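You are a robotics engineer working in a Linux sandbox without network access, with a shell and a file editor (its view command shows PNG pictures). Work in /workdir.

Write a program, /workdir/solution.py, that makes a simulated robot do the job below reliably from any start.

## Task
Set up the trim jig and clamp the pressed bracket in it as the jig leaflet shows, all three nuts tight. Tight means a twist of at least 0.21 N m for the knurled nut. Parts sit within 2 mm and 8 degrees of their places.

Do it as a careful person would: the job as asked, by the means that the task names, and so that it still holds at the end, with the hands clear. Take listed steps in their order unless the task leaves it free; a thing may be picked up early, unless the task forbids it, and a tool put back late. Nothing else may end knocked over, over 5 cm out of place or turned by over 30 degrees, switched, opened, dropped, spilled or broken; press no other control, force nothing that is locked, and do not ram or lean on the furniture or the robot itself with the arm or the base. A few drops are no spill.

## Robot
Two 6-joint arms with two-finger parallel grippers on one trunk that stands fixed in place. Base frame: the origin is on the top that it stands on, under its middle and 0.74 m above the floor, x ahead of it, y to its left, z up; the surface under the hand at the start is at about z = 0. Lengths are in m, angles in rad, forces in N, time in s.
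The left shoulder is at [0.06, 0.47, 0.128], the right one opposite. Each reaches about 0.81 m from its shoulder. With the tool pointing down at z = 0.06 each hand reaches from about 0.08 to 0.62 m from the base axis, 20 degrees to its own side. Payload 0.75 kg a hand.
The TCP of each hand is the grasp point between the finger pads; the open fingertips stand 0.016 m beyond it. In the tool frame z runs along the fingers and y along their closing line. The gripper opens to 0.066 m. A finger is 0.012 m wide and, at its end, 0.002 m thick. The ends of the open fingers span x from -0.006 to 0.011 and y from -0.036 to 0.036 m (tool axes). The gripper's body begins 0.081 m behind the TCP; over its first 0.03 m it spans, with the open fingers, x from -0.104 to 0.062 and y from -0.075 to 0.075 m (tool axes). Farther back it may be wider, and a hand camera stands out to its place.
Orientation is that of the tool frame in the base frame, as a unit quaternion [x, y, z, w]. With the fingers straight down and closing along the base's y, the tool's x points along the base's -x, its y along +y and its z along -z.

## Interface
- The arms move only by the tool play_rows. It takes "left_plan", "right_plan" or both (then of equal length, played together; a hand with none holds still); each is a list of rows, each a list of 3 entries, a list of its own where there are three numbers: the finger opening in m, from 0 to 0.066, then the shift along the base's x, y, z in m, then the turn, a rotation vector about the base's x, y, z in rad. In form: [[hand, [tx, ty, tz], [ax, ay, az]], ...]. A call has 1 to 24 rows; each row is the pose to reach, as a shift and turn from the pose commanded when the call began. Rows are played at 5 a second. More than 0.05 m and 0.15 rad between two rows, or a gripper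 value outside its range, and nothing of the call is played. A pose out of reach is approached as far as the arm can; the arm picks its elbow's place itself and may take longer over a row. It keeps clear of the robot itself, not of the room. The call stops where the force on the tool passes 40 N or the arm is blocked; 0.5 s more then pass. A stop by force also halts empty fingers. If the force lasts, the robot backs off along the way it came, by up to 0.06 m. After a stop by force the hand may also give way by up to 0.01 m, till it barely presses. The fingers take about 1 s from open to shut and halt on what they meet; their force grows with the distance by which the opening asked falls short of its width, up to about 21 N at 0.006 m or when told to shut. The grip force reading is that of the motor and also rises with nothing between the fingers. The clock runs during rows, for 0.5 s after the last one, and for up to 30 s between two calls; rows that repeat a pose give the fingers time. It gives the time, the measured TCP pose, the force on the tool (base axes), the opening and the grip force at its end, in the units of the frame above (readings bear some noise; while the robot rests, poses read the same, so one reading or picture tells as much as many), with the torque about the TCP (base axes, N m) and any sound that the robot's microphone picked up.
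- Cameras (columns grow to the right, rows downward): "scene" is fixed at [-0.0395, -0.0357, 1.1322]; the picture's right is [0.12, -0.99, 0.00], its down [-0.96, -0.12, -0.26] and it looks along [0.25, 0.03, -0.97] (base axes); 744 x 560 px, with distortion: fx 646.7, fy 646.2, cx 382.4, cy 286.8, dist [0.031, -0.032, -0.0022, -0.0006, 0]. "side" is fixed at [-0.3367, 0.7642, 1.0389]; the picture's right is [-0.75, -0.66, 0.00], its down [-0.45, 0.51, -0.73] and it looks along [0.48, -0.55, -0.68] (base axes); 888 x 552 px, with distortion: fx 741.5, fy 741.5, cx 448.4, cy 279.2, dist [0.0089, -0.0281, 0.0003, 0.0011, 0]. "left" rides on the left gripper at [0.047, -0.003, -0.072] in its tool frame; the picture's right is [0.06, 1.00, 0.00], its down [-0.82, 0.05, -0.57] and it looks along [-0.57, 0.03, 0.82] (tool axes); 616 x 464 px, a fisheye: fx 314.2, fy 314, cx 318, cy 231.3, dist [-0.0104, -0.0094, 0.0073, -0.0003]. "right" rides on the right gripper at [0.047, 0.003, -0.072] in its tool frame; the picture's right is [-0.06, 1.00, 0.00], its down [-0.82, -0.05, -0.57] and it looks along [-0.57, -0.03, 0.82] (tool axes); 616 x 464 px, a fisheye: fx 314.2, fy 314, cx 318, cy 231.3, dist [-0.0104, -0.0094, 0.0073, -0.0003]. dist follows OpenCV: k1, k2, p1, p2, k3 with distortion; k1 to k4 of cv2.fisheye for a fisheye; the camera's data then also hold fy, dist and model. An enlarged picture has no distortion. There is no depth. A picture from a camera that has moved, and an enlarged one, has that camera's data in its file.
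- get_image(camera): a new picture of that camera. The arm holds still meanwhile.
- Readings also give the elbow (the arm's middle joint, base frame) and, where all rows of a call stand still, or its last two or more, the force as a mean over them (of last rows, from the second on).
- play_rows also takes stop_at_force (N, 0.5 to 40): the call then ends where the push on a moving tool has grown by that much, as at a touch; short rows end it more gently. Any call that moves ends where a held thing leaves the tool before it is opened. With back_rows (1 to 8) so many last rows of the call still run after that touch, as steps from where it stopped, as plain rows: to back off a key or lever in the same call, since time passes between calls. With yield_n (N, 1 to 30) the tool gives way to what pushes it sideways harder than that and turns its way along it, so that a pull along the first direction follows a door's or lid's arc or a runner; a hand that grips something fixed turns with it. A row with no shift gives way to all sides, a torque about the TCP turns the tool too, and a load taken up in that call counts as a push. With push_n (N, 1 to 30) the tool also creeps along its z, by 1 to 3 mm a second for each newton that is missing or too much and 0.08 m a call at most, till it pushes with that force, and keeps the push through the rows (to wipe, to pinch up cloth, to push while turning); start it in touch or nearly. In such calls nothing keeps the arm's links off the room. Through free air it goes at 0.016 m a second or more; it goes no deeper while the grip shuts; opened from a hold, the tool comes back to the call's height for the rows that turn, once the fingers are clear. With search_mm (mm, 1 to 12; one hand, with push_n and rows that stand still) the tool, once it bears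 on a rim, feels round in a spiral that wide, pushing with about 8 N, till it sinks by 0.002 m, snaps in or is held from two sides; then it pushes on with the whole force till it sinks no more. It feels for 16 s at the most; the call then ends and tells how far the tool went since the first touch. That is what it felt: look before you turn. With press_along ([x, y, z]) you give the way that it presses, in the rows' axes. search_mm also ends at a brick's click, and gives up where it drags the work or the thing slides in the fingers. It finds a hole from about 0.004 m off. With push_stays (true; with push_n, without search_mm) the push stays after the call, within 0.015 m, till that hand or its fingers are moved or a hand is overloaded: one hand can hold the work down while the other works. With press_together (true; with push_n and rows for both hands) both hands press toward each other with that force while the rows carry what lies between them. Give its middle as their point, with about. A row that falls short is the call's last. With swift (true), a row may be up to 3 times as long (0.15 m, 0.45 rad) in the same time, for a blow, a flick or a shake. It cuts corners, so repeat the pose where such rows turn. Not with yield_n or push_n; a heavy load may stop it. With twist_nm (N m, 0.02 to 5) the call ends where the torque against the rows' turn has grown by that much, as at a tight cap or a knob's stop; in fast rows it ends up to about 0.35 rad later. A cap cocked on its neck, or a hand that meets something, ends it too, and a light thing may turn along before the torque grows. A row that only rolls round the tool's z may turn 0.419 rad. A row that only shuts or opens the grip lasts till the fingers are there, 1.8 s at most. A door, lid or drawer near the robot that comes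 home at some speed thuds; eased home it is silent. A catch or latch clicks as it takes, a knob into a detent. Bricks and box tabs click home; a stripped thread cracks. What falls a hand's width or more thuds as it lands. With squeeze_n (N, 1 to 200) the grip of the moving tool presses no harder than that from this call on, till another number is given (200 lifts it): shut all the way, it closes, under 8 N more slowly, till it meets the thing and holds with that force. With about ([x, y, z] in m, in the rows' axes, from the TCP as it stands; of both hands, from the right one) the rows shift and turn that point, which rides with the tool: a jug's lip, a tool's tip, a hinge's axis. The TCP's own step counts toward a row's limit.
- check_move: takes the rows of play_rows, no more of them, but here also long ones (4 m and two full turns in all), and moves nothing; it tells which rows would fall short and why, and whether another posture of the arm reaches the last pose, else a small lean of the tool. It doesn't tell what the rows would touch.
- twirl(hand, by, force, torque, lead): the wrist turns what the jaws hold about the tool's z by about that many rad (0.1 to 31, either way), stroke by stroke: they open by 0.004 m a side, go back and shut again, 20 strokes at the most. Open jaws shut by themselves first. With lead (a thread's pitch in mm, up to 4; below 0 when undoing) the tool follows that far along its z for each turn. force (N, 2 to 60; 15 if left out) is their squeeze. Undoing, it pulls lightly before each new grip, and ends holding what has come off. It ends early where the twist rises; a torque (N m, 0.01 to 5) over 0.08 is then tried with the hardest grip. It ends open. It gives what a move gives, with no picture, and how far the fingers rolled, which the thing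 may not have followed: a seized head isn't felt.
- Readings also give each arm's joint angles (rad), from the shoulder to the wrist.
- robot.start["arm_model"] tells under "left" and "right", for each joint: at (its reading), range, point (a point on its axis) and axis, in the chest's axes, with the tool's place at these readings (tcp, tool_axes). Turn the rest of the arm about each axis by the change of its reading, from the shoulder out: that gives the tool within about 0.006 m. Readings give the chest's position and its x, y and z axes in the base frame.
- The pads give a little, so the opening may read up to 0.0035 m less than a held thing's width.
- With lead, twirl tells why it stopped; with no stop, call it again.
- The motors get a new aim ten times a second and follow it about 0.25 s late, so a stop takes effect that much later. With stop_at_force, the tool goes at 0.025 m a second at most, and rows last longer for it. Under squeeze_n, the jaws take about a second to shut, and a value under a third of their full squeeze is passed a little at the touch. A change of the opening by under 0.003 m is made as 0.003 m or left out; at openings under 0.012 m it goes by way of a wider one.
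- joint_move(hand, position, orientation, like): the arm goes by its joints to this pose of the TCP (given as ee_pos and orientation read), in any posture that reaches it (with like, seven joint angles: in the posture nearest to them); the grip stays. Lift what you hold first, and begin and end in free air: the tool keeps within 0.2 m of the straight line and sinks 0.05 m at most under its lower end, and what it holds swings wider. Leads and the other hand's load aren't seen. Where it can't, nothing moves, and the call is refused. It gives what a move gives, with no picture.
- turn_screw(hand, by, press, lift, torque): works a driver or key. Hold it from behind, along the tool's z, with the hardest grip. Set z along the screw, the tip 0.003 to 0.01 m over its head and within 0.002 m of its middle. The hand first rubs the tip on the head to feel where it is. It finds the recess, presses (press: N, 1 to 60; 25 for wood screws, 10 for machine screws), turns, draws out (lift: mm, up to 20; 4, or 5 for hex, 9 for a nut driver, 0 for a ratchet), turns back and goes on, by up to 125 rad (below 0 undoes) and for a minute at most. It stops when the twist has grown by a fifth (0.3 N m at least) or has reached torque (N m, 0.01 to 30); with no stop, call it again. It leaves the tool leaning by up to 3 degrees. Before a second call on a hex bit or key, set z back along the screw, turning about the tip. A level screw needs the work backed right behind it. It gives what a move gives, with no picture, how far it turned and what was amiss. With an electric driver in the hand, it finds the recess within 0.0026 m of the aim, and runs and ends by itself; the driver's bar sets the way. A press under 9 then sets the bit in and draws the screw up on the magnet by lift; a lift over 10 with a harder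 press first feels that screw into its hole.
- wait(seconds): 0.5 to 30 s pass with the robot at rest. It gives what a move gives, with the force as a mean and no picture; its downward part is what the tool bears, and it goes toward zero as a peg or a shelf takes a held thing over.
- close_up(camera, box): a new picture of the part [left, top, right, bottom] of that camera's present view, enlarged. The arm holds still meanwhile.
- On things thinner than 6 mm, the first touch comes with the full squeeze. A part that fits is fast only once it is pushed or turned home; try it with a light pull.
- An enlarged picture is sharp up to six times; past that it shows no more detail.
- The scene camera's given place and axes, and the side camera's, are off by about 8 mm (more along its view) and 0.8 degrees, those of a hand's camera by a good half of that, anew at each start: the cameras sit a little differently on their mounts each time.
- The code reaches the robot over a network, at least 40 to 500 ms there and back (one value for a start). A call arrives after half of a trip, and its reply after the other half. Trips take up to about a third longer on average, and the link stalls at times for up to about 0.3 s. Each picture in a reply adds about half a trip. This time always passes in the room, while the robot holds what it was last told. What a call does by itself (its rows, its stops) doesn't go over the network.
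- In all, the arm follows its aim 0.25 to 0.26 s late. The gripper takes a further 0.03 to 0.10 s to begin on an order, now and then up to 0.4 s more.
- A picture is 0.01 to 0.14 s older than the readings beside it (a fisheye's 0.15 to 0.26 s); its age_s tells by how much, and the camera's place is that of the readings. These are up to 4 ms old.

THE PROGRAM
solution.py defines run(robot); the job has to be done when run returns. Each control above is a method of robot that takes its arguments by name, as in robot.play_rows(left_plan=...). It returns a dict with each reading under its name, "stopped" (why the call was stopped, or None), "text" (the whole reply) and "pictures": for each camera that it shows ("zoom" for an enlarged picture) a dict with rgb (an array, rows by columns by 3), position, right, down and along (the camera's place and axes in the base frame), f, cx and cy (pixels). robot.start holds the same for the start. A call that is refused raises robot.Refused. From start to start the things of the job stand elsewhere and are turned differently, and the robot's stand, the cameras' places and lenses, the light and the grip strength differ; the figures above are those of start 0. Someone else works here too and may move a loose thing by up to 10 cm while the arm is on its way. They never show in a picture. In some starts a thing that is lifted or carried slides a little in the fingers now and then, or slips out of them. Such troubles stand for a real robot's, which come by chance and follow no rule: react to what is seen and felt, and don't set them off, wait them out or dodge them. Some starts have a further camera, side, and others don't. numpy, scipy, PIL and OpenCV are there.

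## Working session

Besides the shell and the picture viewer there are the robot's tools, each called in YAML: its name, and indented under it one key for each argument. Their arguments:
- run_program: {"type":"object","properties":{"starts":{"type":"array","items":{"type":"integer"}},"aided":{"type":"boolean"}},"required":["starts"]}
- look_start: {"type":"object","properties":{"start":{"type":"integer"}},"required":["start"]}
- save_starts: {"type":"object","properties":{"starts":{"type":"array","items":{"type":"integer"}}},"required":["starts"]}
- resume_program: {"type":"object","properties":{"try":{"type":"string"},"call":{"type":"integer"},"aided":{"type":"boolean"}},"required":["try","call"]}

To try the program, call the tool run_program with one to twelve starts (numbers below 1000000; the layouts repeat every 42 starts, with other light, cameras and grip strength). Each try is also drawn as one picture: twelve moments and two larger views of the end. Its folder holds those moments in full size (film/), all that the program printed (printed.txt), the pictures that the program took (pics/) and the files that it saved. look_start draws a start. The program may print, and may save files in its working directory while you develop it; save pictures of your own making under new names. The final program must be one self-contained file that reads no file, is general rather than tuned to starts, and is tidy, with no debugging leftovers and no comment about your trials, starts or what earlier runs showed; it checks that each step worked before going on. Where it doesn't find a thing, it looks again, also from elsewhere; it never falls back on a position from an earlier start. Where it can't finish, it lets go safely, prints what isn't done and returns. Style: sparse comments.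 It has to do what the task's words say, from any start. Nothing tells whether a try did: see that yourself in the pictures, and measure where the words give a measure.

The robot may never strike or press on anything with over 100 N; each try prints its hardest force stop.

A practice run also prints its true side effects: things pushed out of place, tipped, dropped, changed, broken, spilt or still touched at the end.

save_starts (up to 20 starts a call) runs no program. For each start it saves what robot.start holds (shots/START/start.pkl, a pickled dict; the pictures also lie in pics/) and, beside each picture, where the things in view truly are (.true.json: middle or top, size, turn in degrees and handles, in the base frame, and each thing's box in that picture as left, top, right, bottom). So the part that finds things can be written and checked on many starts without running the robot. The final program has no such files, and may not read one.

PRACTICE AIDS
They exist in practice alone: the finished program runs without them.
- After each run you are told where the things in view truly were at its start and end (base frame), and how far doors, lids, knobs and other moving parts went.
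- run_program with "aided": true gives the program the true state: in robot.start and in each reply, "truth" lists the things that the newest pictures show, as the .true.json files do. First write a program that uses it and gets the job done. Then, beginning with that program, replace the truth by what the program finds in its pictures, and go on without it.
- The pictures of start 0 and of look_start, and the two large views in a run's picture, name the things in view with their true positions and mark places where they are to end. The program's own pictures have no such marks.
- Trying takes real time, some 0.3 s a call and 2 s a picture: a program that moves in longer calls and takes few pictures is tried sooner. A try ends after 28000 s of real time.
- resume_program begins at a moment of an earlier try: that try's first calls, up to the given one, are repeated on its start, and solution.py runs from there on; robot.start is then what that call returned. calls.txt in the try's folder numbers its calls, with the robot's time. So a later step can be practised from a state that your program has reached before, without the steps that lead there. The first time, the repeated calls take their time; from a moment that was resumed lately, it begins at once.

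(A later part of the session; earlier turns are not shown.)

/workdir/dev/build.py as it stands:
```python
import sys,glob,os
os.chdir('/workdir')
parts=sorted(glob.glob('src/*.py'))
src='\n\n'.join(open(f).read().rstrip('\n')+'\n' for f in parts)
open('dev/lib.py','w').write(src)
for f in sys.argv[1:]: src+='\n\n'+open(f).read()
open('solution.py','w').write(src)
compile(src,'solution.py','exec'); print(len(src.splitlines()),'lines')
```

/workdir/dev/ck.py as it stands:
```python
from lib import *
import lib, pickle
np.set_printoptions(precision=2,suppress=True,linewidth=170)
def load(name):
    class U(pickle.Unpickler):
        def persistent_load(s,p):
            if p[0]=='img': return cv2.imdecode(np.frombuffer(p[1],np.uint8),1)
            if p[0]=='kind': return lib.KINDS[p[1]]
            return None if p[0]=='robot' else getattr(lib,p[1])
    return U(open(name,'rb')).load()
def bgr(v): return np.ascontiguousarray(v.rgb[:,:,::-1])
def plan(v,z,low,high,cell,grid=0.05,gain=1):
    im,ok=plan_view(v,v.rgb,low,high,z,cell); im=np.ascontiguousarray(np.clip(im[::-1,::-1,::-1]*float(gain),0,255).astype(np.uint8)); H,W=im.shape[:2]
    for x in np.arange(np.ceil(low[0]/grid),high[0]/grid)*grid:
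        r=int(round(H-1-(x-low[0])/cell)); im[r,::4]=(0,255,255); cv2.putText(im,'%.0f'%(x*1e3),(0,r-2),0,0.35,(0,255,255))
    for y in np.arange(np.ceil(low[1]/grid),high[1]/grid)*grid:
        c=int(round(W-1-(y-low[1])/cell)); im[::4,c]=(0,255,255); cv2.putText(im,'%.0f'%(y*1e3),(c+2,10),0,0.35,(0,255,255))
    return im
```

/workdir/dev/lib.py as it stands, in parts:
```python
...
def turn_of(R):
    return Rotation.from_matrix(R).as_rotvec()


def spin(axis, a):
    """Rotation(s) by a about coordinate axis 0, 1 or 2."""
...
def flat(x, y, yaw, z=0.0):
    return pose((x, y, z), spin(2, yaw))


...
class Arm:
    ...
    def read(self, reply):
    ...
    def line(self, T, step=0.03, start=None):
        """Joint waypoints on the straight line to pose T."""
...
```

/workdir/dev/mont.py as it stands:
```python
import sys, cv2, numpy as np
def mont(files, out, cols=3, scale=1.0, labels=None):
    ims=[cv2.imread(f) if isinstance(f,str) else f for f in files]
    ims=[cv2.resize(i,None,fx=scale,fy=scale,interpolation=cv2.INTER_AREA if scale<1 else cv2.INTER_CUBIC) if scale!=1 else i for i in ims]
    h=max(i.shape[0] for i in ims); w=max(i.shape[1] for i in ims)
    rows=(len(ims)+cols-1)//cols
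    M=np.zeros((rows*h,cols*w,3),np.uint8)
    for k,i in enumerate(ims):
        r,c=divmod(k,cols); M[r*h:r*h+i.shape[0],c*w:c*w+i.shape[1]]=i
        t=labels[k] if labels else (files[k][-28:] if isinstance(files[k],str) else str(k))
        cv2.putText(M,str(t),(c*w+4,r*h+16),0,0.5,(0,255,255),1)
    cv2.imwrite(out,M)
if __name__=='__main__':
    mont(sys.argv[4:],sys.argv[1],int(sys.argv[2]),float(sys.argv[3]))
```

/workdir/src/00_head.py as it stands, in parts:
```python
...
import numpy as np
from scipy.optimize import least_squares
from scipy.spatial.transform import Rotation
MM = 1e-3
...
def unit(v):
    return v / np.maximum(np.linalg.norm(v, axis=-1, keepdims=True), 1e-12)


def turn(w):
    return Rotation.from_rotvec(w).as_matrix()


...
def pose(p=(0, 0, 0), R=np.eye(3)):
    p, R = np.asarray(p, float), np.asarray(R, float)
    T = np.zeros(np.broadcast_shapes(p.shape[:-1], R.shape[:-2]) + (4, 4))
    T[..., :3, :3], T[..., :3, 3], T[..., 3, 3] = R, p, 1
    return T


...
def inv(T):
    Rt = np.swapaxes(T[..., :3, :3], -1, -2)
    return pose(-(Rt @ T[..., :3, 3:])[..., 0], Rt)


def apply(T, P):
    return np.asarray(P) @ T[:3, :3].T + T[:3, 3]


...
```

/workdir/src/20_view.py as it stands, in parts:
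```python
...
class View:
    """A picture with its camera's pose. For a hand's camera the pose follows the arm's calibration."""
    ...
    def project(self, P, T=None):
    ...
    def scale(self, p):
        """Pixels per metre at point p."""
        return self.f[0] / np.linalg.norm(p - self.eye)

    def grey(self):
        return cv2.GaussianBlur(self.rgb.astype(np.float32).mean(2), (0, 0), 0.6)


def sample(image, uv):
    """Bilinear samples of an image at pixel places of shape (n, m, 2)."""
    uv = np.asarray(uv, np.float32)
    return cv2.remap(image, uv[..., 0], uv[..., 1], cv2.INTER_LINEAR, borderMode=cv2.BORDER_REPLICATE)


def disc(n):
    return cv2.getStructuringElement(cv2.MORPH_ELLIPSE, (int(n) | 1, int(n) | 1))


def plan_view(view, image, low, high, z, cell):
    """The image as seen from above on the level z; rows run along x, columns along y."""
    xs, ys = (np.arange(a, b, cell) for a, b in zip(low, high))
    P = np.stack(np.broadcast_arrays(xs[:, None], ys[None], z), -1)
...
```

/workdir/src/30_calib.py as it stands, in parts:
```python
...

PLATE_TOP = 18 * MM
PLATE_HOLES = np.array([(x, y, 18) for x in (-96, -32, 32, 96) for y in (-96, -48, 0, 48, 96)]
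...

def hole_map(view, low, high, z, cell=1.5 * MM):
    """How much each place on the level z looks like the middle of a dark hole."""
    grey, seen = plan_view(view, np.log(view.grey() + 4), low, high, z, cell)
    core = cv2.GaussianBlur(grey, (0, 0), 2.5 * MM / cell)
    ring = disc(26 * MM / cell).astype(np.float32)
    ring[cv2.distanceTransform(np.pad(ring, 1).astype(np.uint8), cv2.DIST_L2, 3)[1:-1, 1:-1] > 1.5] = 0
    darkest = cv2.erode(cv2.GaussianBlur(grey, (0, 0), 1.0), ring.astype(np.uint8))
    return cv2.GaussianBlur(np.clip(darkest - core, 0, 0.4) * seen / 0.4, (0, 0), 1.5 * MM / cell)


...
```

View /workdir/v/m1.png

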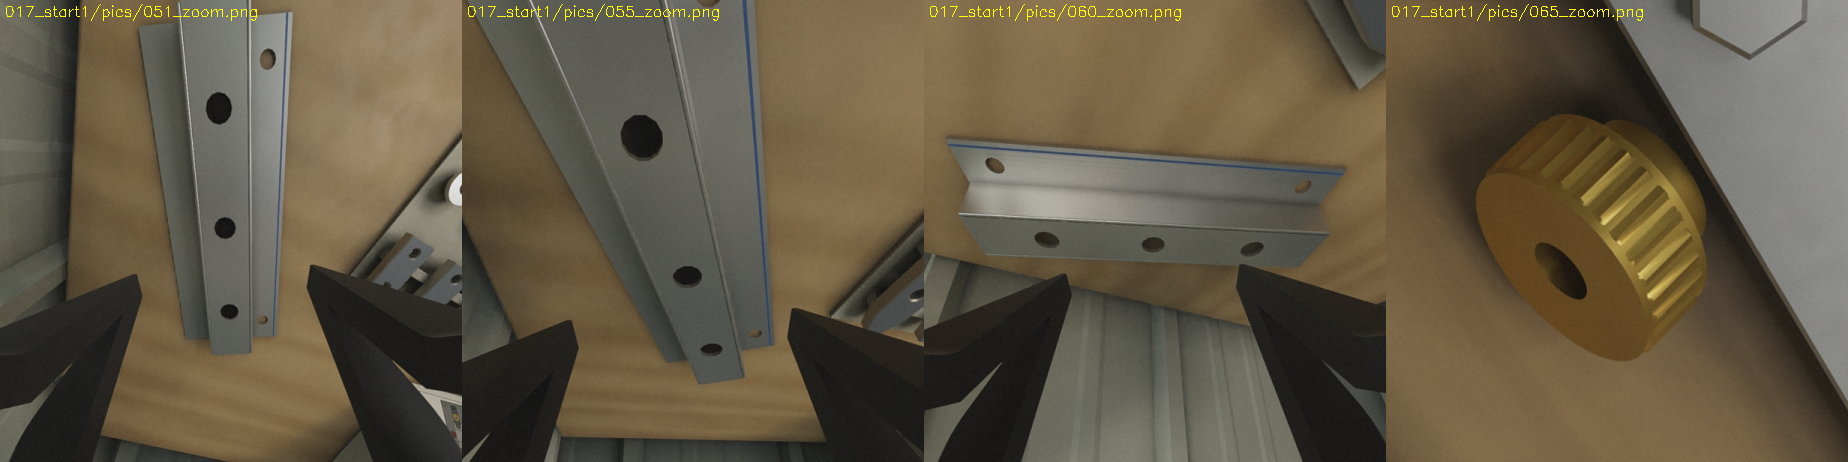

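```bash
cd /workdir && cat > src/15_shapes.py <<'EOF'
# ---------------------------------------------------------------- shapes (given in mm, kept in m)

class Section:
    """A plane outline with a table of the signed distance to it."""

    def __init__(self, corners):
        self.corners = np.array(corners, float) * MM
        self.cell = max(np.ptp(self.corners, axis=0).max() / 250, 0.25 * MM)
        self.low = self.corners.min(0) - 0.03
        self.high = self.corners.max(0) + 0.03
        grid = np.stack(np.meshgrid(*map(np.arange, self.low, self.high + 2 * self.cell, [self.cell] * 2),
                                    indexing='ij'), -1)
        gap, inside = np.full(grid.shape[:2], np.inf), np.zeros(grid.shape[:2], bool)
        for a, b in zip(self.corners, np.roll(self.corners, -1, 0)):
            d, side = grid - a, b - a
            t = np.clip(d @ side / (side @ side), 0, 1)
            gap = np.minimum(gap, np.linalg.norm(d - t[..., None] * side, axis=-1))
            if side[1]:
                inside ^= ((d[..., 1] < 0) != (d[..., 1] < side[1])) & (d[..., 0] < d[..., 1] * side[0] / side[1])
        self.table = np.where(inside, -gap, gap)

    def distance(self, u, v):
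        i, j = ((np.clip(w, self.low[k], self.high[k]) - self.low[k]) / self.cell for k, w in enumerate((u, v)))
        return map_coordinates(self.table, [i, j], order=1)


def circle(x, y, z, r, n=24):
    """Edge samples, as rows of a point and a direction, of a level circle."""
    a = (np.arange(n) + 0.5) * 2 * np.pi / n
    c, s = np.cos(a), np.sin(a)
    return np.c_[(x + r * c) * MM, (y + r * s) * MM, np.full(n, z * MM), -s, c, np.zeros(n)]


def stroke(a, b, step):
    """Edge samples of a straight line."""
    a, b = np.array(a, float), np.array(b, float)
    n = int(round(np.linalg.norm(b - a) / step))
    return np.c_[(a + (np.arange(n)[:, None] + 0.5) / max(n, 1) * (b - a)) * MM, np.tile(unit(b - a), (n, 1))]


def outline(corners, z, step):
    return np.vstack([stroke([*a, z], [*b, z], step) for a, b in zip(corners, np.roll(corners, -1, 0))])


def moved(T, edges):
    return np.c_[apply(T, edges[:, :3]), edges[:, 3:] @ T[:3, :3].T]


def oblong(x, y):
    return [(-x, -y), (x, -y), (x, y), (-x, y)]


class Turned:
    """A body turned about z from a profile of (radius, height), from the bottom to the top."""

    def __init__(self, profile):
        self.profile = np.array(profile, float)
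        self.section = Section(np.vstack([self.profile, self.profile[::-1] * (-1, 1)]))
        r = self.profile[:, 0].max()
        self.box = np.array([(-r, -r, profile[0][1]), (r, r, profile[-1][1])]) * MM
        self.rings = np.vstack([circle(0, 0, z, r, int(12 + 2.2 * r)) for r, z in profile])

    def distance(self, P):
        return self.section.distance(np.hypot(P[..., 0], P[..., 1]), P[..., 2])

    def edges(self, eye):
        edges, eye = [self.rings], eye / MM
        for (r0, z0), (r1, z1) in zip(self.profile, self.profile[1:]):
            if z1 - z0 > 1:
                cos = (r0 + (r1 - r0) / (z1 - z0) * (eye[2] - z0)) / max(np.hypot(*eye[:2]), 1e-6)
                for a in np.arctan2(eye[1], eye[0]) + np.arccos(cos) * np.array([-1, 1]) if abs(cos) < 1 else ():
                    c, s = np.cos(a), np.sin(a)
                    edges.append(stroke((r0 * c, r0 * s, z0), (r1 * c, r1 * s, z1), 2.0))
        return np.vstack(edges)


class Slab:
    """An outline in x and y, drawn out between two heights."""

    def __init__(self, corners, bottom, top, step=5.0):
        self.section = Section(corners)
        self.box = np.c_[[np.min(corners, 0), np.max(corners, 0)], [bottom, top]] * MM
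        self.lines = np.vstack([outline(corners, bottom, step), outline(corners, top, step)]
                               + [stroke([*c, bottom], [*c, top], step) for c in corners])

    def distance(self, P):
        across = self.section.distance(P[..., 0], P[..., 1])
        along = np.maximum(self.box[0, 2] - P[..., 2], P[..., 2] - self.box[1, 2])
        return np.minimum(np.maximum(across, along), 0) + np.hypot(np.maximum(across, 0), np.maximum(along, 0))

    def edges(self, eye):
        return self.lines


class Shape:
    """Solids, each at its pose, and further edges such as those of holes."""

    def __init__(self, solids, marks=()):
        self.solids = [s if isinstance(s, tuple) else (s, np.eye(4)) for s in solids]
        self.marks = np.vstack([np.zeros((0, 6)), *marks])
        corners = np.vstack([apply(T, np.array(np.meshgrid(*solid.box.T)).reshape(3, -1).T)
                             for solid, T in self.solids])
        self.box = np.array([corners.min(0), corners.max(0)])
        self.middle, self.radius = self.box.mean(0), np.linalg.norm(self.box[1] - self.box[0]) / 2

    def distance(self, P, far=0.025):
        """Signed distance, cut off at far."""
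        gap = np.full(P.shape[:-1], far)
        for solid, T in self.solids:
            Q = apply(inv(T), P)
            near = ((Q > solid.box[0] - far) & (Q < solid.box[1] + far)).all(-1)
            if near.any():
                gap[near] = np.minimum(gap[near], solid.distance(Q[near]))
        return gap

    def edges(self, eye):
        return np.vstack([self.marks] + [moved(T, solid.edges(apply(inv(T), eye))) for solid, T in self.solids])


def at(x, y, z=0.0):
    return pose(np.array([x, y, z]) * MM)


SPIGOT = [(4.4, 0), (5.9, 1.5), (5.9, 12)]
REST = Shape([Turned(SPIGOT + [(11, 12), (11, 31), (10, 32)])])
PIN = Shape([Turned(SPIGOT + [(11, 12), (11, 32), (4.4, 32), (4.4, 38), (1.2, 46)])])
HEEL = Shape([Turned(SPIGOT + [(11, 12), (11, 35), (2.9, 35), (2.9, 38.8), (1.8, 40)])])
GUIDE = Shape([Turned(SPIGOT + [(10.5, 12), (10.5, 60), (5, 72)])])
NUT = Shape([Turned([(9, 0), (9, 5), (14, 5), (14, 15)])], [circle(0, 0, z, 4.2) for z in (0, 15)])
WASHER = Shape([Turned([(12, 0), (12, 4)])], [circle(0, 0, z, 5.2) for z in (0, 4)])
STUD = Turned([(4, 18), (4, 68), (2.8, 69.2)])

PLATE_TOP = 18 * MM
HOLES = [(x, y) for x in (-96, -32, 32, 96) for y in (-96, -48, 0, 48, 96)] + [(0, 128), (0, -128)]
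STUDS = [(64, 0), (-64, 96), (-64, -96)]
PLATE_HOLES = np.array([(x, y, 18) for x, y in HOLES]) * MM
PLATE = Shape([Slab(oblong(115, 150), 0, 18, 12)] + [(STUD, at(*s)) for s in STUDS],
              [circle(x, y, 18, 6.9, 16) for x, y in HOLES])
EOF
cat > src/25_fit.py <<'EOF'
# ---------------------------------------------------------------- fitting shapes to pictures

FINGER = np.array([(-85, -30, 33, 6, 28), (-45, -25, 29, 6, 28), (-20, -16, 18, 2.5, 17),
                   (0, -6, 13, 0, 7.5), (16, 0, 9.5, 0, 2.2)]) * MM


def in_fingers(P, width, margin):
    """Whether points in the tool frame lie in a finger. FINGER rows: z, x from, x to, inner and outer face."""
    x0, x1, y0, y1 = (np.interp(P[..., 2], FINGER[:, 0], column) for column in FINGER.T[1:])
    y = np.abs(P[..., 1]) - width / 2
    return ((P[..., 0] > x0 - margin) & (P[..., 0] < x1 + margin) & (y > y0 - margin / 3) & (y < y1 + margin)
            & (P[..., 2] < FINGER[-1, 0] + margin))


def visible(view, P, things):
    """Whether the view sees the points past its own fingers and past the things (shape, pose)."""
    way = unit(view.eye - P)
    seen = view.inside(view.project(P), 4)
    if view.arm:
        out = np.minimum(np.arange(0.02, 0.125, 0.003), np.linalg.norm(view.eye - P, axis=1)[:, None])
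        seen &= ~in_fingers(apply(inv(view.tool), view.eye - out[..., None] * way[:, None]), view.width, 1.5 * MM).any(1)
    steps = np.r_[0.7, 1.4, 2.2, 3.2, 4.5, np.arange(6, 30, 2.0), np.arange(30, 110, 4.0)] * MM
    for shape, T in things:
        d = apply(T, shape.middle) - P
        near = seen & (np.linalg.norm(np.cross(d, way), axis=1) < shape.radius) & ((d * way).sum(1) > -shape.radius)
        if near.any():
            rays = P[near, None] + steps[:, None] * way[near, None]
            seen[near] = shape.distance(apply(inv(T), rays), 0.0).min(1) > -0.12 * MM
    return seen


class Probes:
    """Short lines across a shape's edges in one view, with the edge strength found along each."""

    def __init__(self, view, shape, T, reach, others=()):
        edges = shape.edges(apply(inv(T), view.eye))
        world = moved(T, edges)
        along = view.project(world[:, :3] + 0.5 * MM * world[:, 3:]) - view.project(world[:, :3])
        self.scale = view.f[0] / np.linalg.norm(world[:, :3] - view.eye, axis=1)
        keep = np.linalg.norm(along, axis=1) > 0.12 * MM * self.scale
        keep[keep] = visible(view, world[keep, :3], [(shape, T), *others])
        self.view, self.points, self.scale = view, edges[keep, :3], self.scale[keep]
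        self.count = len(self.points)
        if not self.count:
            return
        along = unit(along[keep])
        self.uv, self.normal = view.project(world[keep, :3]), along[:, ::-1] * (1, -1)
        n = int(np.clip(reach * np.median(self.scale), 4, 60))
        self.offsets = np.arange(-n, n + 1.0)
        lines = self.uv[:, None] + np.arange(-n - 1, n + 2)[:, None] * self.normal[:, None]
        length = np.clip(0.3 * MM * self.scale, 0.7, 3)[:, None, None]
        colour = sum(sample(view.smooth(), lines + k * length * along[:, None]) for k in (-1, 0, 1)) / 3
        step = np.linalg.norm(colour[:, 2:] - colour[:, :-2], axis=2) * view.inside(lines[:, 1:-1])
        ridge = np.maximum(step - grey_opening(step, (1, 9)) - view.grain(), 0)
        crest = step / np.maximum(grey_dilation(step, (1, 5)), 1e-6)
        self.strength = ridge / (ridge + 3 * view.grain()) * crest ** 4

    def across(self, T):
        return ((self.view.project(apply(T, self.points)) - self.uv) * self.normal).sum(1)

    def pull(self, T, blur):
        """Where the edges lie near the present ones, how sure that is, and the blur in pixels."""
        sigma = np.maximum(blur * self.scale, 0.8)
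        gap = self.offsets - self.across(T)[:, None]
        chance = self.strength * np.exp(-0.5 * (gap / sigma[:, None]) ** 2)
        total = chance.sum(1)
        return (chance * gap).sum(1) / np.maximum(total, 1e-9), total / (total + 0.5), sigma

    def support(self, T):
        gap = np.abs(self.offsets - self.across(T)[:, None])
        return (self.strength * (gap < np.maximum(0.25 * MM * self.scale, 1.0)[:, None])).max(1)


def fit(shape, T, views, doubt, others=(), axes=np.eye(3), blur=None):
    """Refines a pose to the edges in the views, and tells the share of edges that it then finds.

    doubt holds the spread of the given pose: shifts along the axes and turns about them."""
    doubt = np.array(doubt, float)
    middle = apply(T, shape.middle)
    blur = blur or max(doubt[:3].max(), 0.5 * MM)

    def posed(x):
        return pose(middle + axes @ x[:3], turn(axes @ x[3:])) @ pose(-middle) @ T

    x = np.zeros(6)
    for last in (False, False, False, True):
        probes = [p for p in (Probes(view, shape, posed(x), 2.5 * blur, others) for view in views) if p.count]
        if not probes:
            return T, 0.0
        slopes = [np.stack([p.across(posed(x + d)) for d in np.eye(6) * 1e-5], 1) / 1e-5 for p in probes]
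        for _ in range(4):
            H, g = np.diag(doubt ** -2.0), -x / doubt ** 2
            for p, J in zip(probes, slopes):
                gap, sure, sigma = p.pull(posed(x), blur)
                weight = sure / sigma ** 2 / 4
                H, g = H + J.T @ (J * weight[:, None]), g + J.T @ (gap * weight)
            x = x + 1.3 * np.linalg.solve(H, g)
            blur = 0.15 * MM if last else max(blur * 0.8, 0.15 * MM)
    return posed(x), np.concatenate([p.support(posed(x)) for p in probes]).mean()
EOF
python3 - <<'EOF'
s=open('src/00_head.py').read()
s=s.replace("from scipy.optimize","from scipy.ndimage import grey_dilation, grey_opening, map_coordinates\nfrom scipy.optimize")
open('src/00_head.py','w').write(s)
s=open('src/30_calib.py').read()
i=s.index("PLATE_TOP = "); j=s.index("def hole_map")
s=s[:i].rstrip('\n')+'\n\n'+s[j:]
open('src/30_calib.py','w').write(s)
s=open('src/20_view.py').read()
s=s.replace('''(0, 0), 0.6)

''','''(0, 0), 0.6)

    def smooth(self):
        if 'smooth' not in self.cache:
            self.cache['smooth'] = np.log(cv2.GaussianBlur(self.rgb.astype(np.float32), (0, 0), 0.8) + 25)
        return self.cache['smooth']

    def grain(self):
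        """The usual step between near pixels where there is no edge."""
        if 'grain' not in self.cache:
            image = self.smooth()[::3]
            steps = np.linalg.norm(image[:, 2:] - image[:, :-2], axis=2)
            self.cache['grain'] = max(float(np.median(steps[steps > 0])), 0.006)
        return self.cache['grain']

''')
open('src/20_view.py','w').write(s)
EOF
cat >> dev/ck.py <<'EOF'
import json,glob
def from_pic(f,arm,width=0.066):
    d=json.load(open(f[:-4]+'.json')); d['rgb']=np.ascontiguousarray(cv2.imread(f)[:,:,::-1])
    if arm: arm.width=width
    return View(d,arm)
def draw(v,items,others=(),k=1.0,crop=None,im=None):
    im=bgr(v) if im is None else im
    if k!=1: im=cv2.resize(im,None,fx=k,fy=k,interpolation=cv2.INTER_CUBIC)
    for shape,T in items:
        p=Probes(v,shape,T,0.001,others)
        if not p.count: continue
        for uv,n,s in zip(p.uv,p.normal,p.support(T)):
            c=((uv+0.5)*k-0.5)*16; t=n[::-1]*(1,-1)*24
            cv2.line(im,tuple((c-t).astype(int)),tuple((c+t).astype(int)),(0,255,0) if s>0.3 else (255,0,255),1,cv2.LINE_AA,4)
    if crop is not None:
        u=(v.project(crop[0])*k).astype(int); h=crop[1]; im=np.pad(im,((h,h),(h,h),(0,0))); u=np.clip(u,0,np.array(im.shape[1::-1])-2*h); im=im[u[1]:u[1]+2*h,u[0]:u[0]+2*h].copy()
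    return im
from mont import mont
EOF
python3 dev/build.py; cd dev; cat > m1.py <<'EOF'
from ck import *
import time
arms,cal,sc,tr=load('../runs/010_start1/ck.pkl'); L,R=arms
def V(n,a,run='016'): return from_pic('../runs/%s_start1/pics/%03d_zoom.png'%(run,n),a)
cases=dict(rest=(REST,(489,317,0),[V(51,L),V(56,L)]),guide=(GUIDE,(475,85,0),[V(61,L),V(65,L)]),pin=(PIN,(91,24,0),[V(70,L),V(75,L)]),heel=(HEEL,(172,197,0),[V(79,L),V(46,L,'011')]),
 nut=(NUT,(188,-93,0),[V(86,R),V(90,R)]),washer=(WASHER,(350,-264,15),[V(113,R),V(118,R)]))
if __name__=='__main__':
  ims=[]
  for k,(sh,p,vs) in cases.items():
    t=time.time(); T,s=fit(sh,at(*p),vs,[.003,.003,.002,.02,.02,.02]); print(k,T[:3,3]*1e3,T[:3,2],s,time.time()-t,vs[0].grain())
    ims+=[draw(v,[(sh,T)]) for v in vs]
  mont(ims,'../v/m1.png',4,0.75)
EOF
python3 m1.py
```

```text
770 lines
rest [487.73 316.16  -0.21] [0. 0. 1.] 0.7504409 0.06048846244812012 0.009932197630405426
guide [474.24  84.82   0.64] [0.   0.01 1.  ] 0.5288914 0.0682682991027832 0.012365490198135376
pin [91.23 21.98  1.66] [0.01 0.   1.  ] 0.58327967 0.07041192054748535 0.009528778493404388
heel [171.53 195.92   0.37] [-0.    0.01  1.  ] 0.77669954 0.0644979476928711 0.009452247992157936
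nut [187.3  -91.79   2.48] [-0. -0.  1.] 0.7236276 0.06583809852600098 0.012314144521951675
washer [ 350.07 -264.7    15.73] [-0. -0.  1.] 0.71760094 0.05467104911804199 0.011011853814125061
```

View /workdir/v/m1.png

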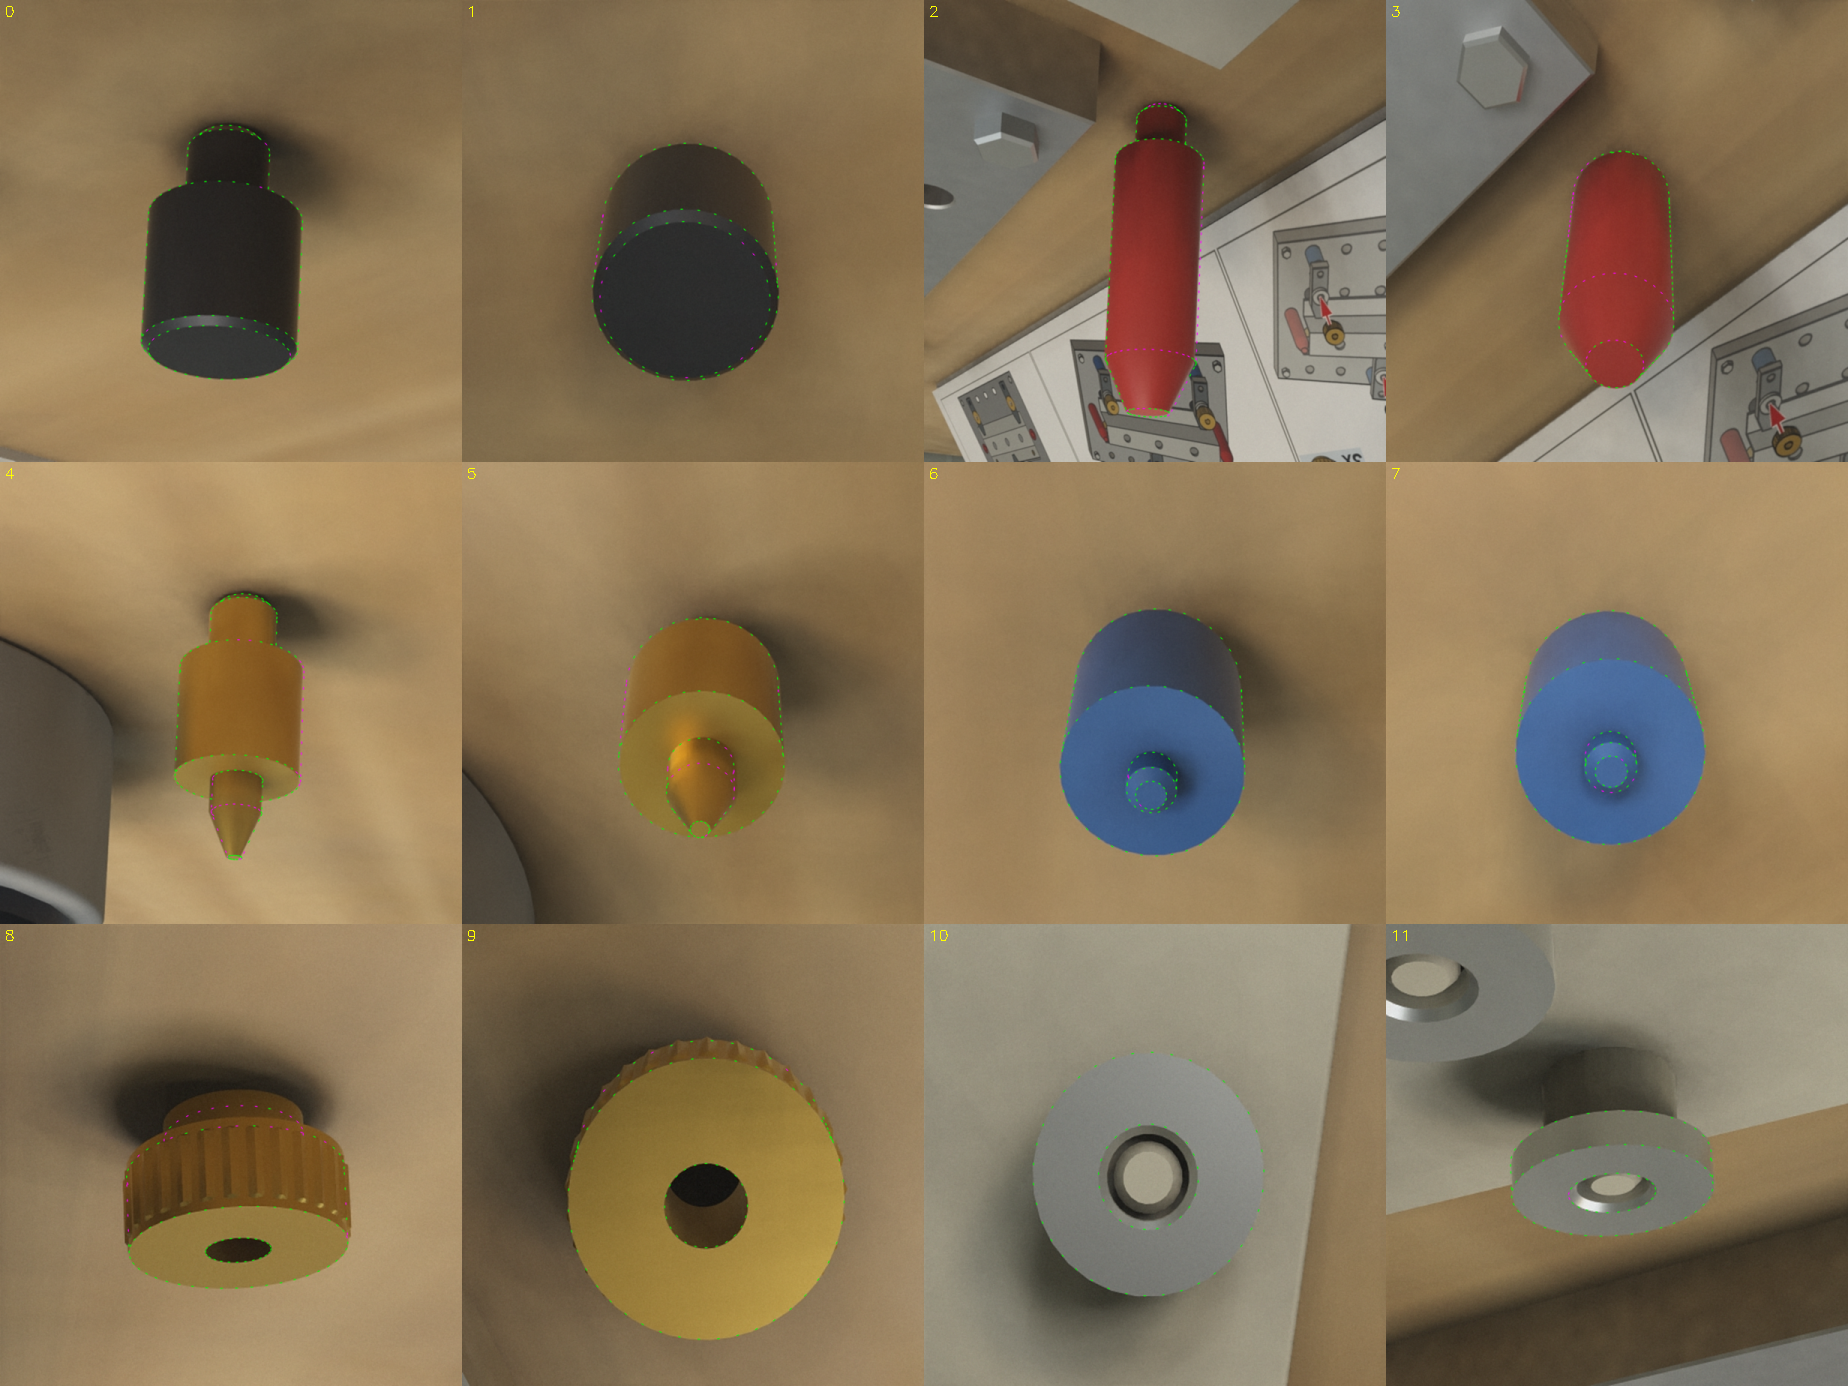

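```bash
cd /workdir/dev; cat >> ck.py <<'EOF'
def frame_plan(v,T,z,low,high,cell,grid=10):
    xs,ys=(np.arange(a,b,cell) for a,b in zip(low,high))
    P=np.stack(np.broadcast_arrays(xs[None],ys[::-1,None],z),-1)*1e-3
    im=np.ascontiguousarray(sample(v.rgb,v.project(apply(T,P)))[:,:,::-1]); H,W=im.shape[:2]
    for x in np.arange(np.ceil(low[0]/grid),high[0]/grid)*grid:
        c=min(int(round((x-low[0])/cell)),W-1); im[::4,c]=(0,255,255); cv2.putText(im,'%.0f'%x,(c+2,H-3),0,0.35,(0,255,255))
    for y in np.arange(np.ceil(low[1]/grid),high[1]/grid)*grid:
        r=max(H-1-int(round((y-low[1])/cell)),0); im[r,::4]=(0,255,255); cv2.putText(im,'%.0f'%y,(2,r-2),0,0.35,(0,255,255))
    return im
EOF
cat > m2.py <<'EOF'
from m1 import *
def F(n,a,run='016'): return from_pic('../runs/%s_start1/pics/%03d_%s.png'%(run,n,a.name),a)
S=flat(0.4313,-0.2777,np.radians(-9))
B=flat(0.414,-0.508,np.radians(22-90))
if __name__=='__main__':
  a=frame_plan(V(100,R),S,25.7,(-45,-18),(45,18),0.1,5)
  side=lambda T,p,az:T@pose(np.array(p)*1e-3,spin(2,np.radians(az)+np.pi/2)@spin(0,np.pi/2))
  nut=frame_plan(V(86,R),side(np.eye(4),(187.3,-91.8,0),100+180),0,(-22,-8),(23,28),0.1,5)
  st=frame_plan(from_pic('../runs/011_start1/pics/070_right.png',R),side(cal.plate,(-64,96,0),-90),0,(-22,10),(23,82),0.2,5)
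  b=frame_plan(F(50,R,'017'),B@flat(0,0,np.pi/2),29.3,(-135,-60),(135,60),0.3,10)
  c=frame_plan(F(50,R,'017'),B@flat(0,0,np.pi/2),3,(-135,-60),(135,60),0.3,10)
  t=frame_plan(F(112,R),S,5,(-175,-120),(95,30),0.3,10)
  t2=frame_plan(F(112,R),S,15.7,(-175,-120),(95,30),0.3,10)
  mont([a,np.hstack([nut,st]),b,c,t,t2],'../v/m1.png',2)
EOF
python3 m2.py
```

```text
(no output)
```

View /workdir/v/m1.png

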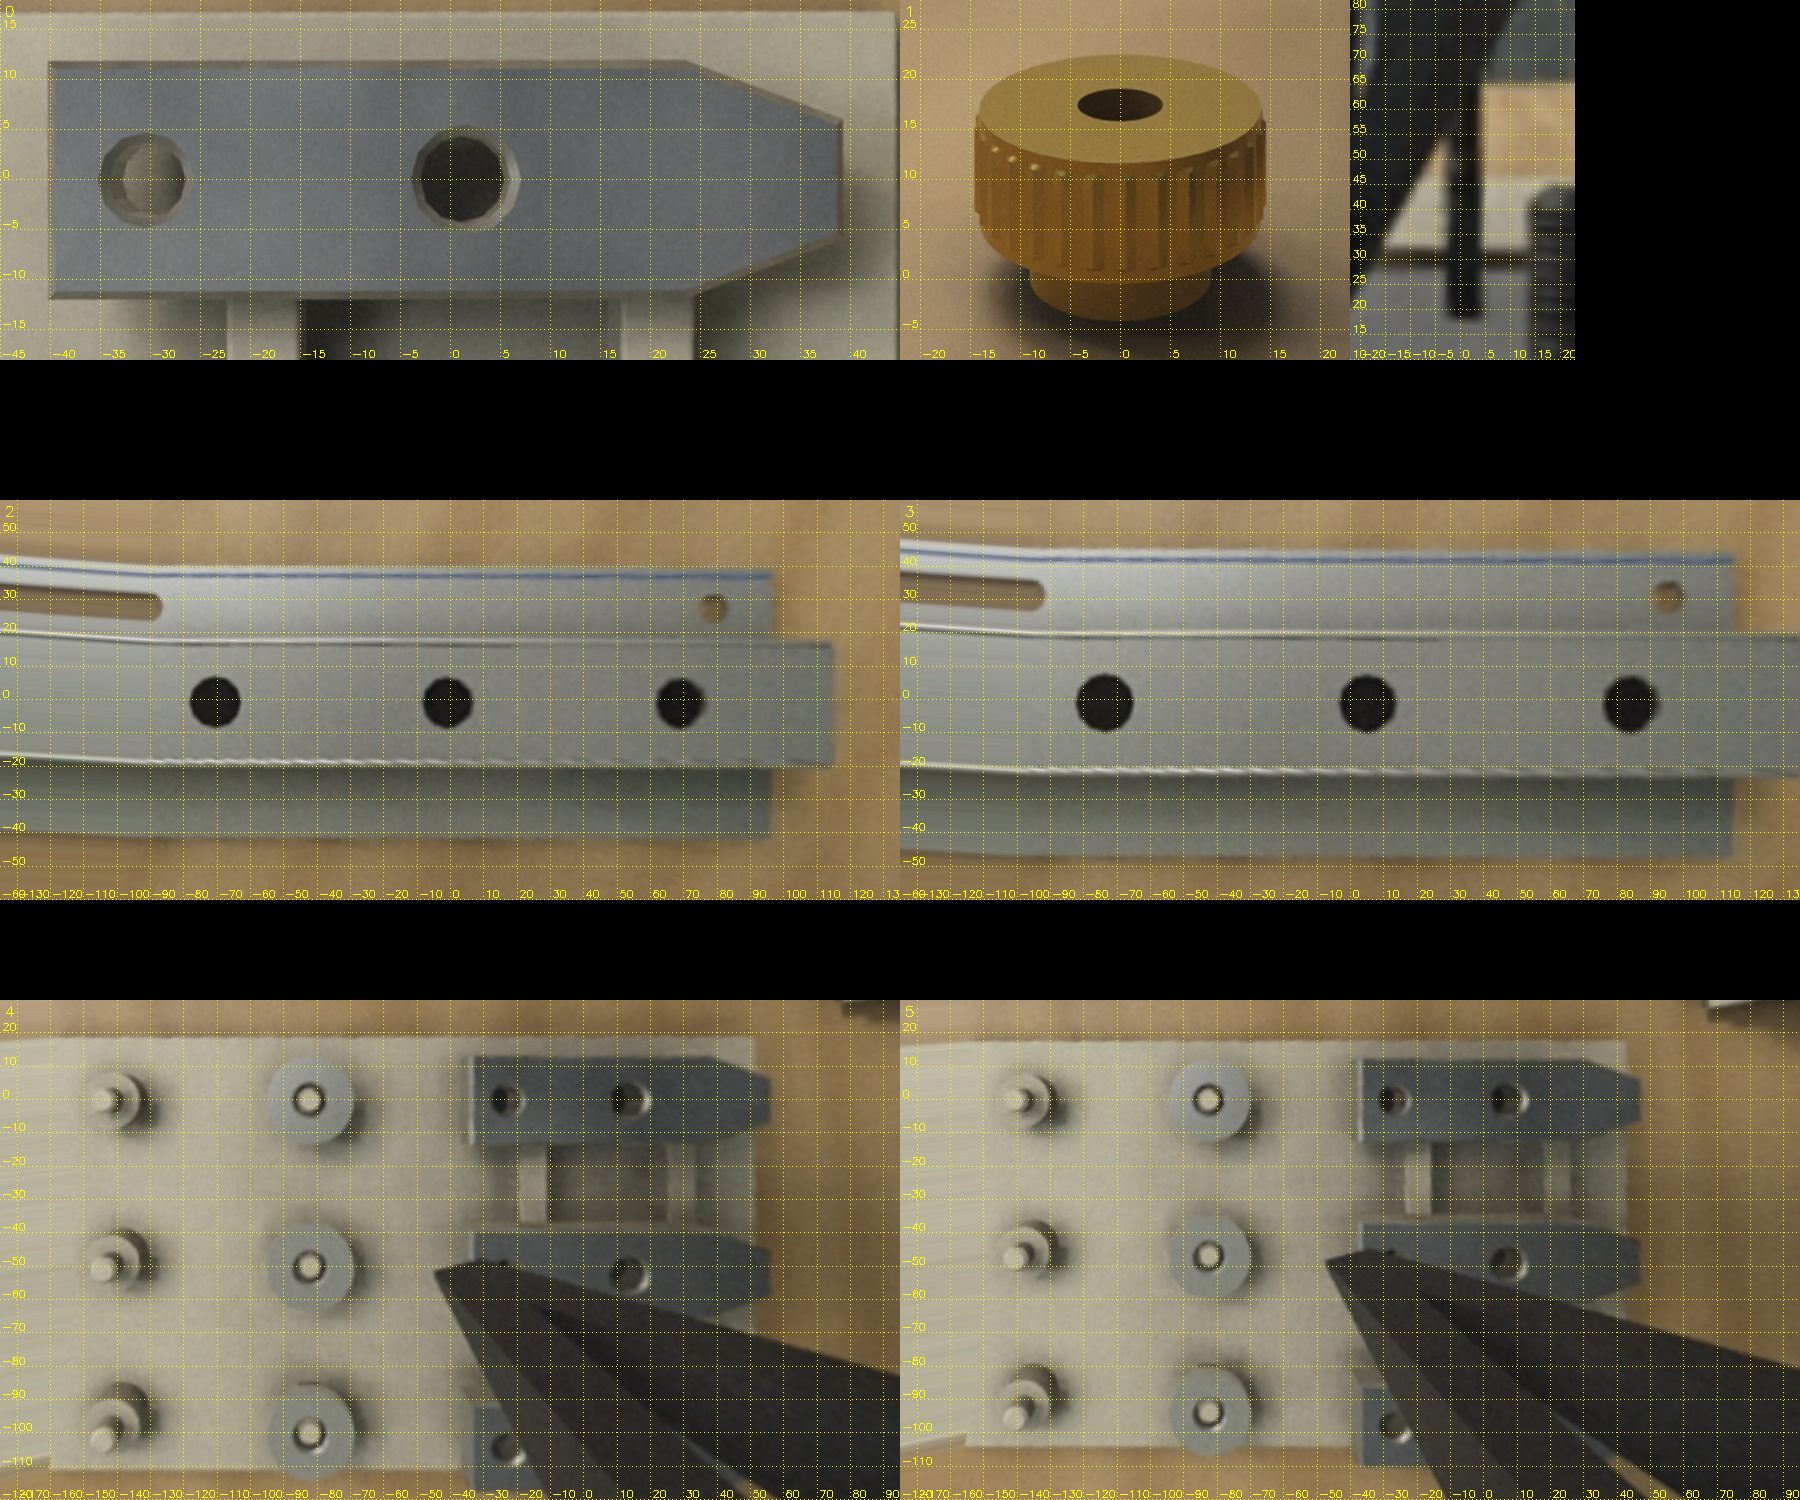

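```bash
cd /workdir; python3 - <<'EOF'
s=open('src/15_shapes.py').read()
s=s.replace("(14, 5), (14, 15)])], [circle(0, 0, z, 4.2) for z in (0, 15)])","(14, 5), (14, 17)])], [circle(0, 0, z, 4.2) for z in (0, 17)])")
s=s.replace("STUD = Turned","""STRAP = Shape([Slab([(-42, -12), (22, -12), (38, -6), (38, 6), (22, 12), (-42, 12)], 0, 10, 3)],
              [circle(x, 0, z, r) for x, r in ((0, 5.3), (-32, 4.6)) for z in (0, 10)])
HAT = [(-46, 0), (-16, 0), (-16, 26), (16, 26), (16, 0), (46, 0), (46, 3), (19, 3), (19, 29), (-19, 29), (-19, 3), (-46, 3)]
BRACKET = Shape([(Slab(HAT, -116, 116, 7), pose(R=spin(0, np.pi / 2)))],
                [circle(0, y, 29, 7.4) for y in (-70, 0, 70)] + [circle(32, y, 3, 4.7) for y in (-96, 96)])
STUD = Turned""")
open('src/15_shapes.py','w').write(s)
EOF
python3 dev/build.py; cd dev; cat > m3.py <<'EOF'
from m2 import *
ims=[]
vs=[V(100,R),V(104,R),V(109,R)]; T,s=fit(STRAP,S@at(2,0,15),vs,[.003,.003,.002,.02,.02,.04]); print(T[:3,3]*1e3,s); ims+=[draw(v,[(STRAP,T)]) for v in vs]
vs=[V(n,R,'017') for n in (51,55,60)]; T,s=fit(BRACKET,B@flat(0,0,np.pi),vs,[.003,.003,.002,.02,.02,.04]); print(T[:3,3]*1e3,s); ims+=[draw(v,[(BRACKET,T)]) for v in vs]
vs=[V(86,R),V(90,R)]; T,s=fit(NUT,at(188,-93),vs,[.003,.003,.002,.02,.02,.04]); print(T[:3,3]*1e3,s); ims+=[draw(vs[0],[(NUT,T)])]
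for v in [F(94,R),F(85,R)]+[s[0] for s in cal.sightings]:
  P,s=fit(PLATE,cal.plate,[v],[.001,.001,.001,.005,.005,.005]); out=[]
  for st in STUDS:
    sh=Shape([Turned([(4,60),(4,68),(2.8,69.2)])]); T,s2=fit(sh,P@at(*st),[v],[.0002,.0002,.002,1e-4,1e-4,1e-4]); out+=[(inv(P)@T)[2,3]*1e3,s2]
  print(v.arm.name,(inv(cal.plate)@P)[:3,3]*1e3,turn_of((inv(cal.plate)@P)[:3,:3])*1e3,round(s,2),np.array(out))
v=F(94,R); P,s=fit(PLATE,cal.plate,[v],[.001,.001,.001,.005,.005,.005])
ims+=[draw(V(95,R),[(PLATE,P)]),draw(v,[(PLATE,P)])]
mont(ims,'../v/m1.png',3)
EOF
python3 m3.py
```

```text
775 lines
[ 432.69 -278.16   15.51] 0.5927628
[ 413.91 -508.67    0.24] 0.62495875
[187.33 -91.68   0.44] 0.7593112
right [0.15 0.16 0.21] [ 2.04 -0.58 -0.42] 0.61 [-0.    0.    0.56  0.36 -1.79  0.61]
right [ 0.19 -0.65  0.76] [-3.32 -1.21 -1.99] 0.59 [ 0.61  0.47 -2.97  0.53 -0.72  0.35]
left [ 0.23 -0.2  -0.15] [-2.97  1.25  0.43] 0.63 [-2.03  0.68 -1.36  0.63  0.    0.  ]
left [ 0.09 -0.49  0.45] [-3.29  1.07  0.42] 0.56 [ 0.    0.   -2.67  0.64 -2.95  0.6 ]
left [ 0.58 -0.24 -0.23] [ 1.07 -1.2  -1.15] 0.55 [ 0.    0.   -0.68  0.58  0.    0.  ]
left [-0.27 -0.12  0.69] [-1.19  0.13 -0.49] 0.56 [0. 0. 0. 0. 0. 0.]
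left [ 0.1  -0.06  1.06] [0.4  1.17 0.37] 0.55 [ 0.    0.    0.    0.   -2.69  0.65]
left [ 0.45 -0.39 -0.11] [-3.11 -2.47 -0.58] 0.56 [-2.63  0.62 -0.85  0.54 -0.    0.  ]
left [0.3  0.01 0.62] [ 2.73  1.49 -0.01] 0.53 [-2.76  0.54 -3.35  0.58 -1.86  0.55]
right [0.01 0.05 0.08] [ 0.83 -0.29 -0.07] 0.6 [-2.18  0.62  0.    0.   -0.34  0.59]
right [ 0.13 -0.03  0.39] [ 1.03 -0.75  0.2 ] 0.59 [ 0.    0.   -3.1   0.57 -2.06  0.57]
right [ 0.32  0.11 -0.02] [-1.84 -1.77 -1.23] 0.57 [-2.1   0.6   0.    0.   -0.95  0.61]
right [-0.   -0.16  0.52] [ 0.2  -0.68  1.4 ] 0.56 [-0.98  0.56 -0.    0.   -2.6   0.62]
right [ 0.09 -0.15  0.82] [-1.89 -0.07 -0.41] 0.55 [-2.93  0.62  0.    0.    0.    0.  ]
right [0.18 0.11 0.16] [3.39 0.72 0.55] 0.55 [-2.41  0.6   0.    0.   -1.37  0.68]
right [ 0.26 -0.04  0.55] [-1.3  -1.58 -0.48] 0.54 [-3.05  0.61 -2.36  0.44 -0.    0.  ]
```

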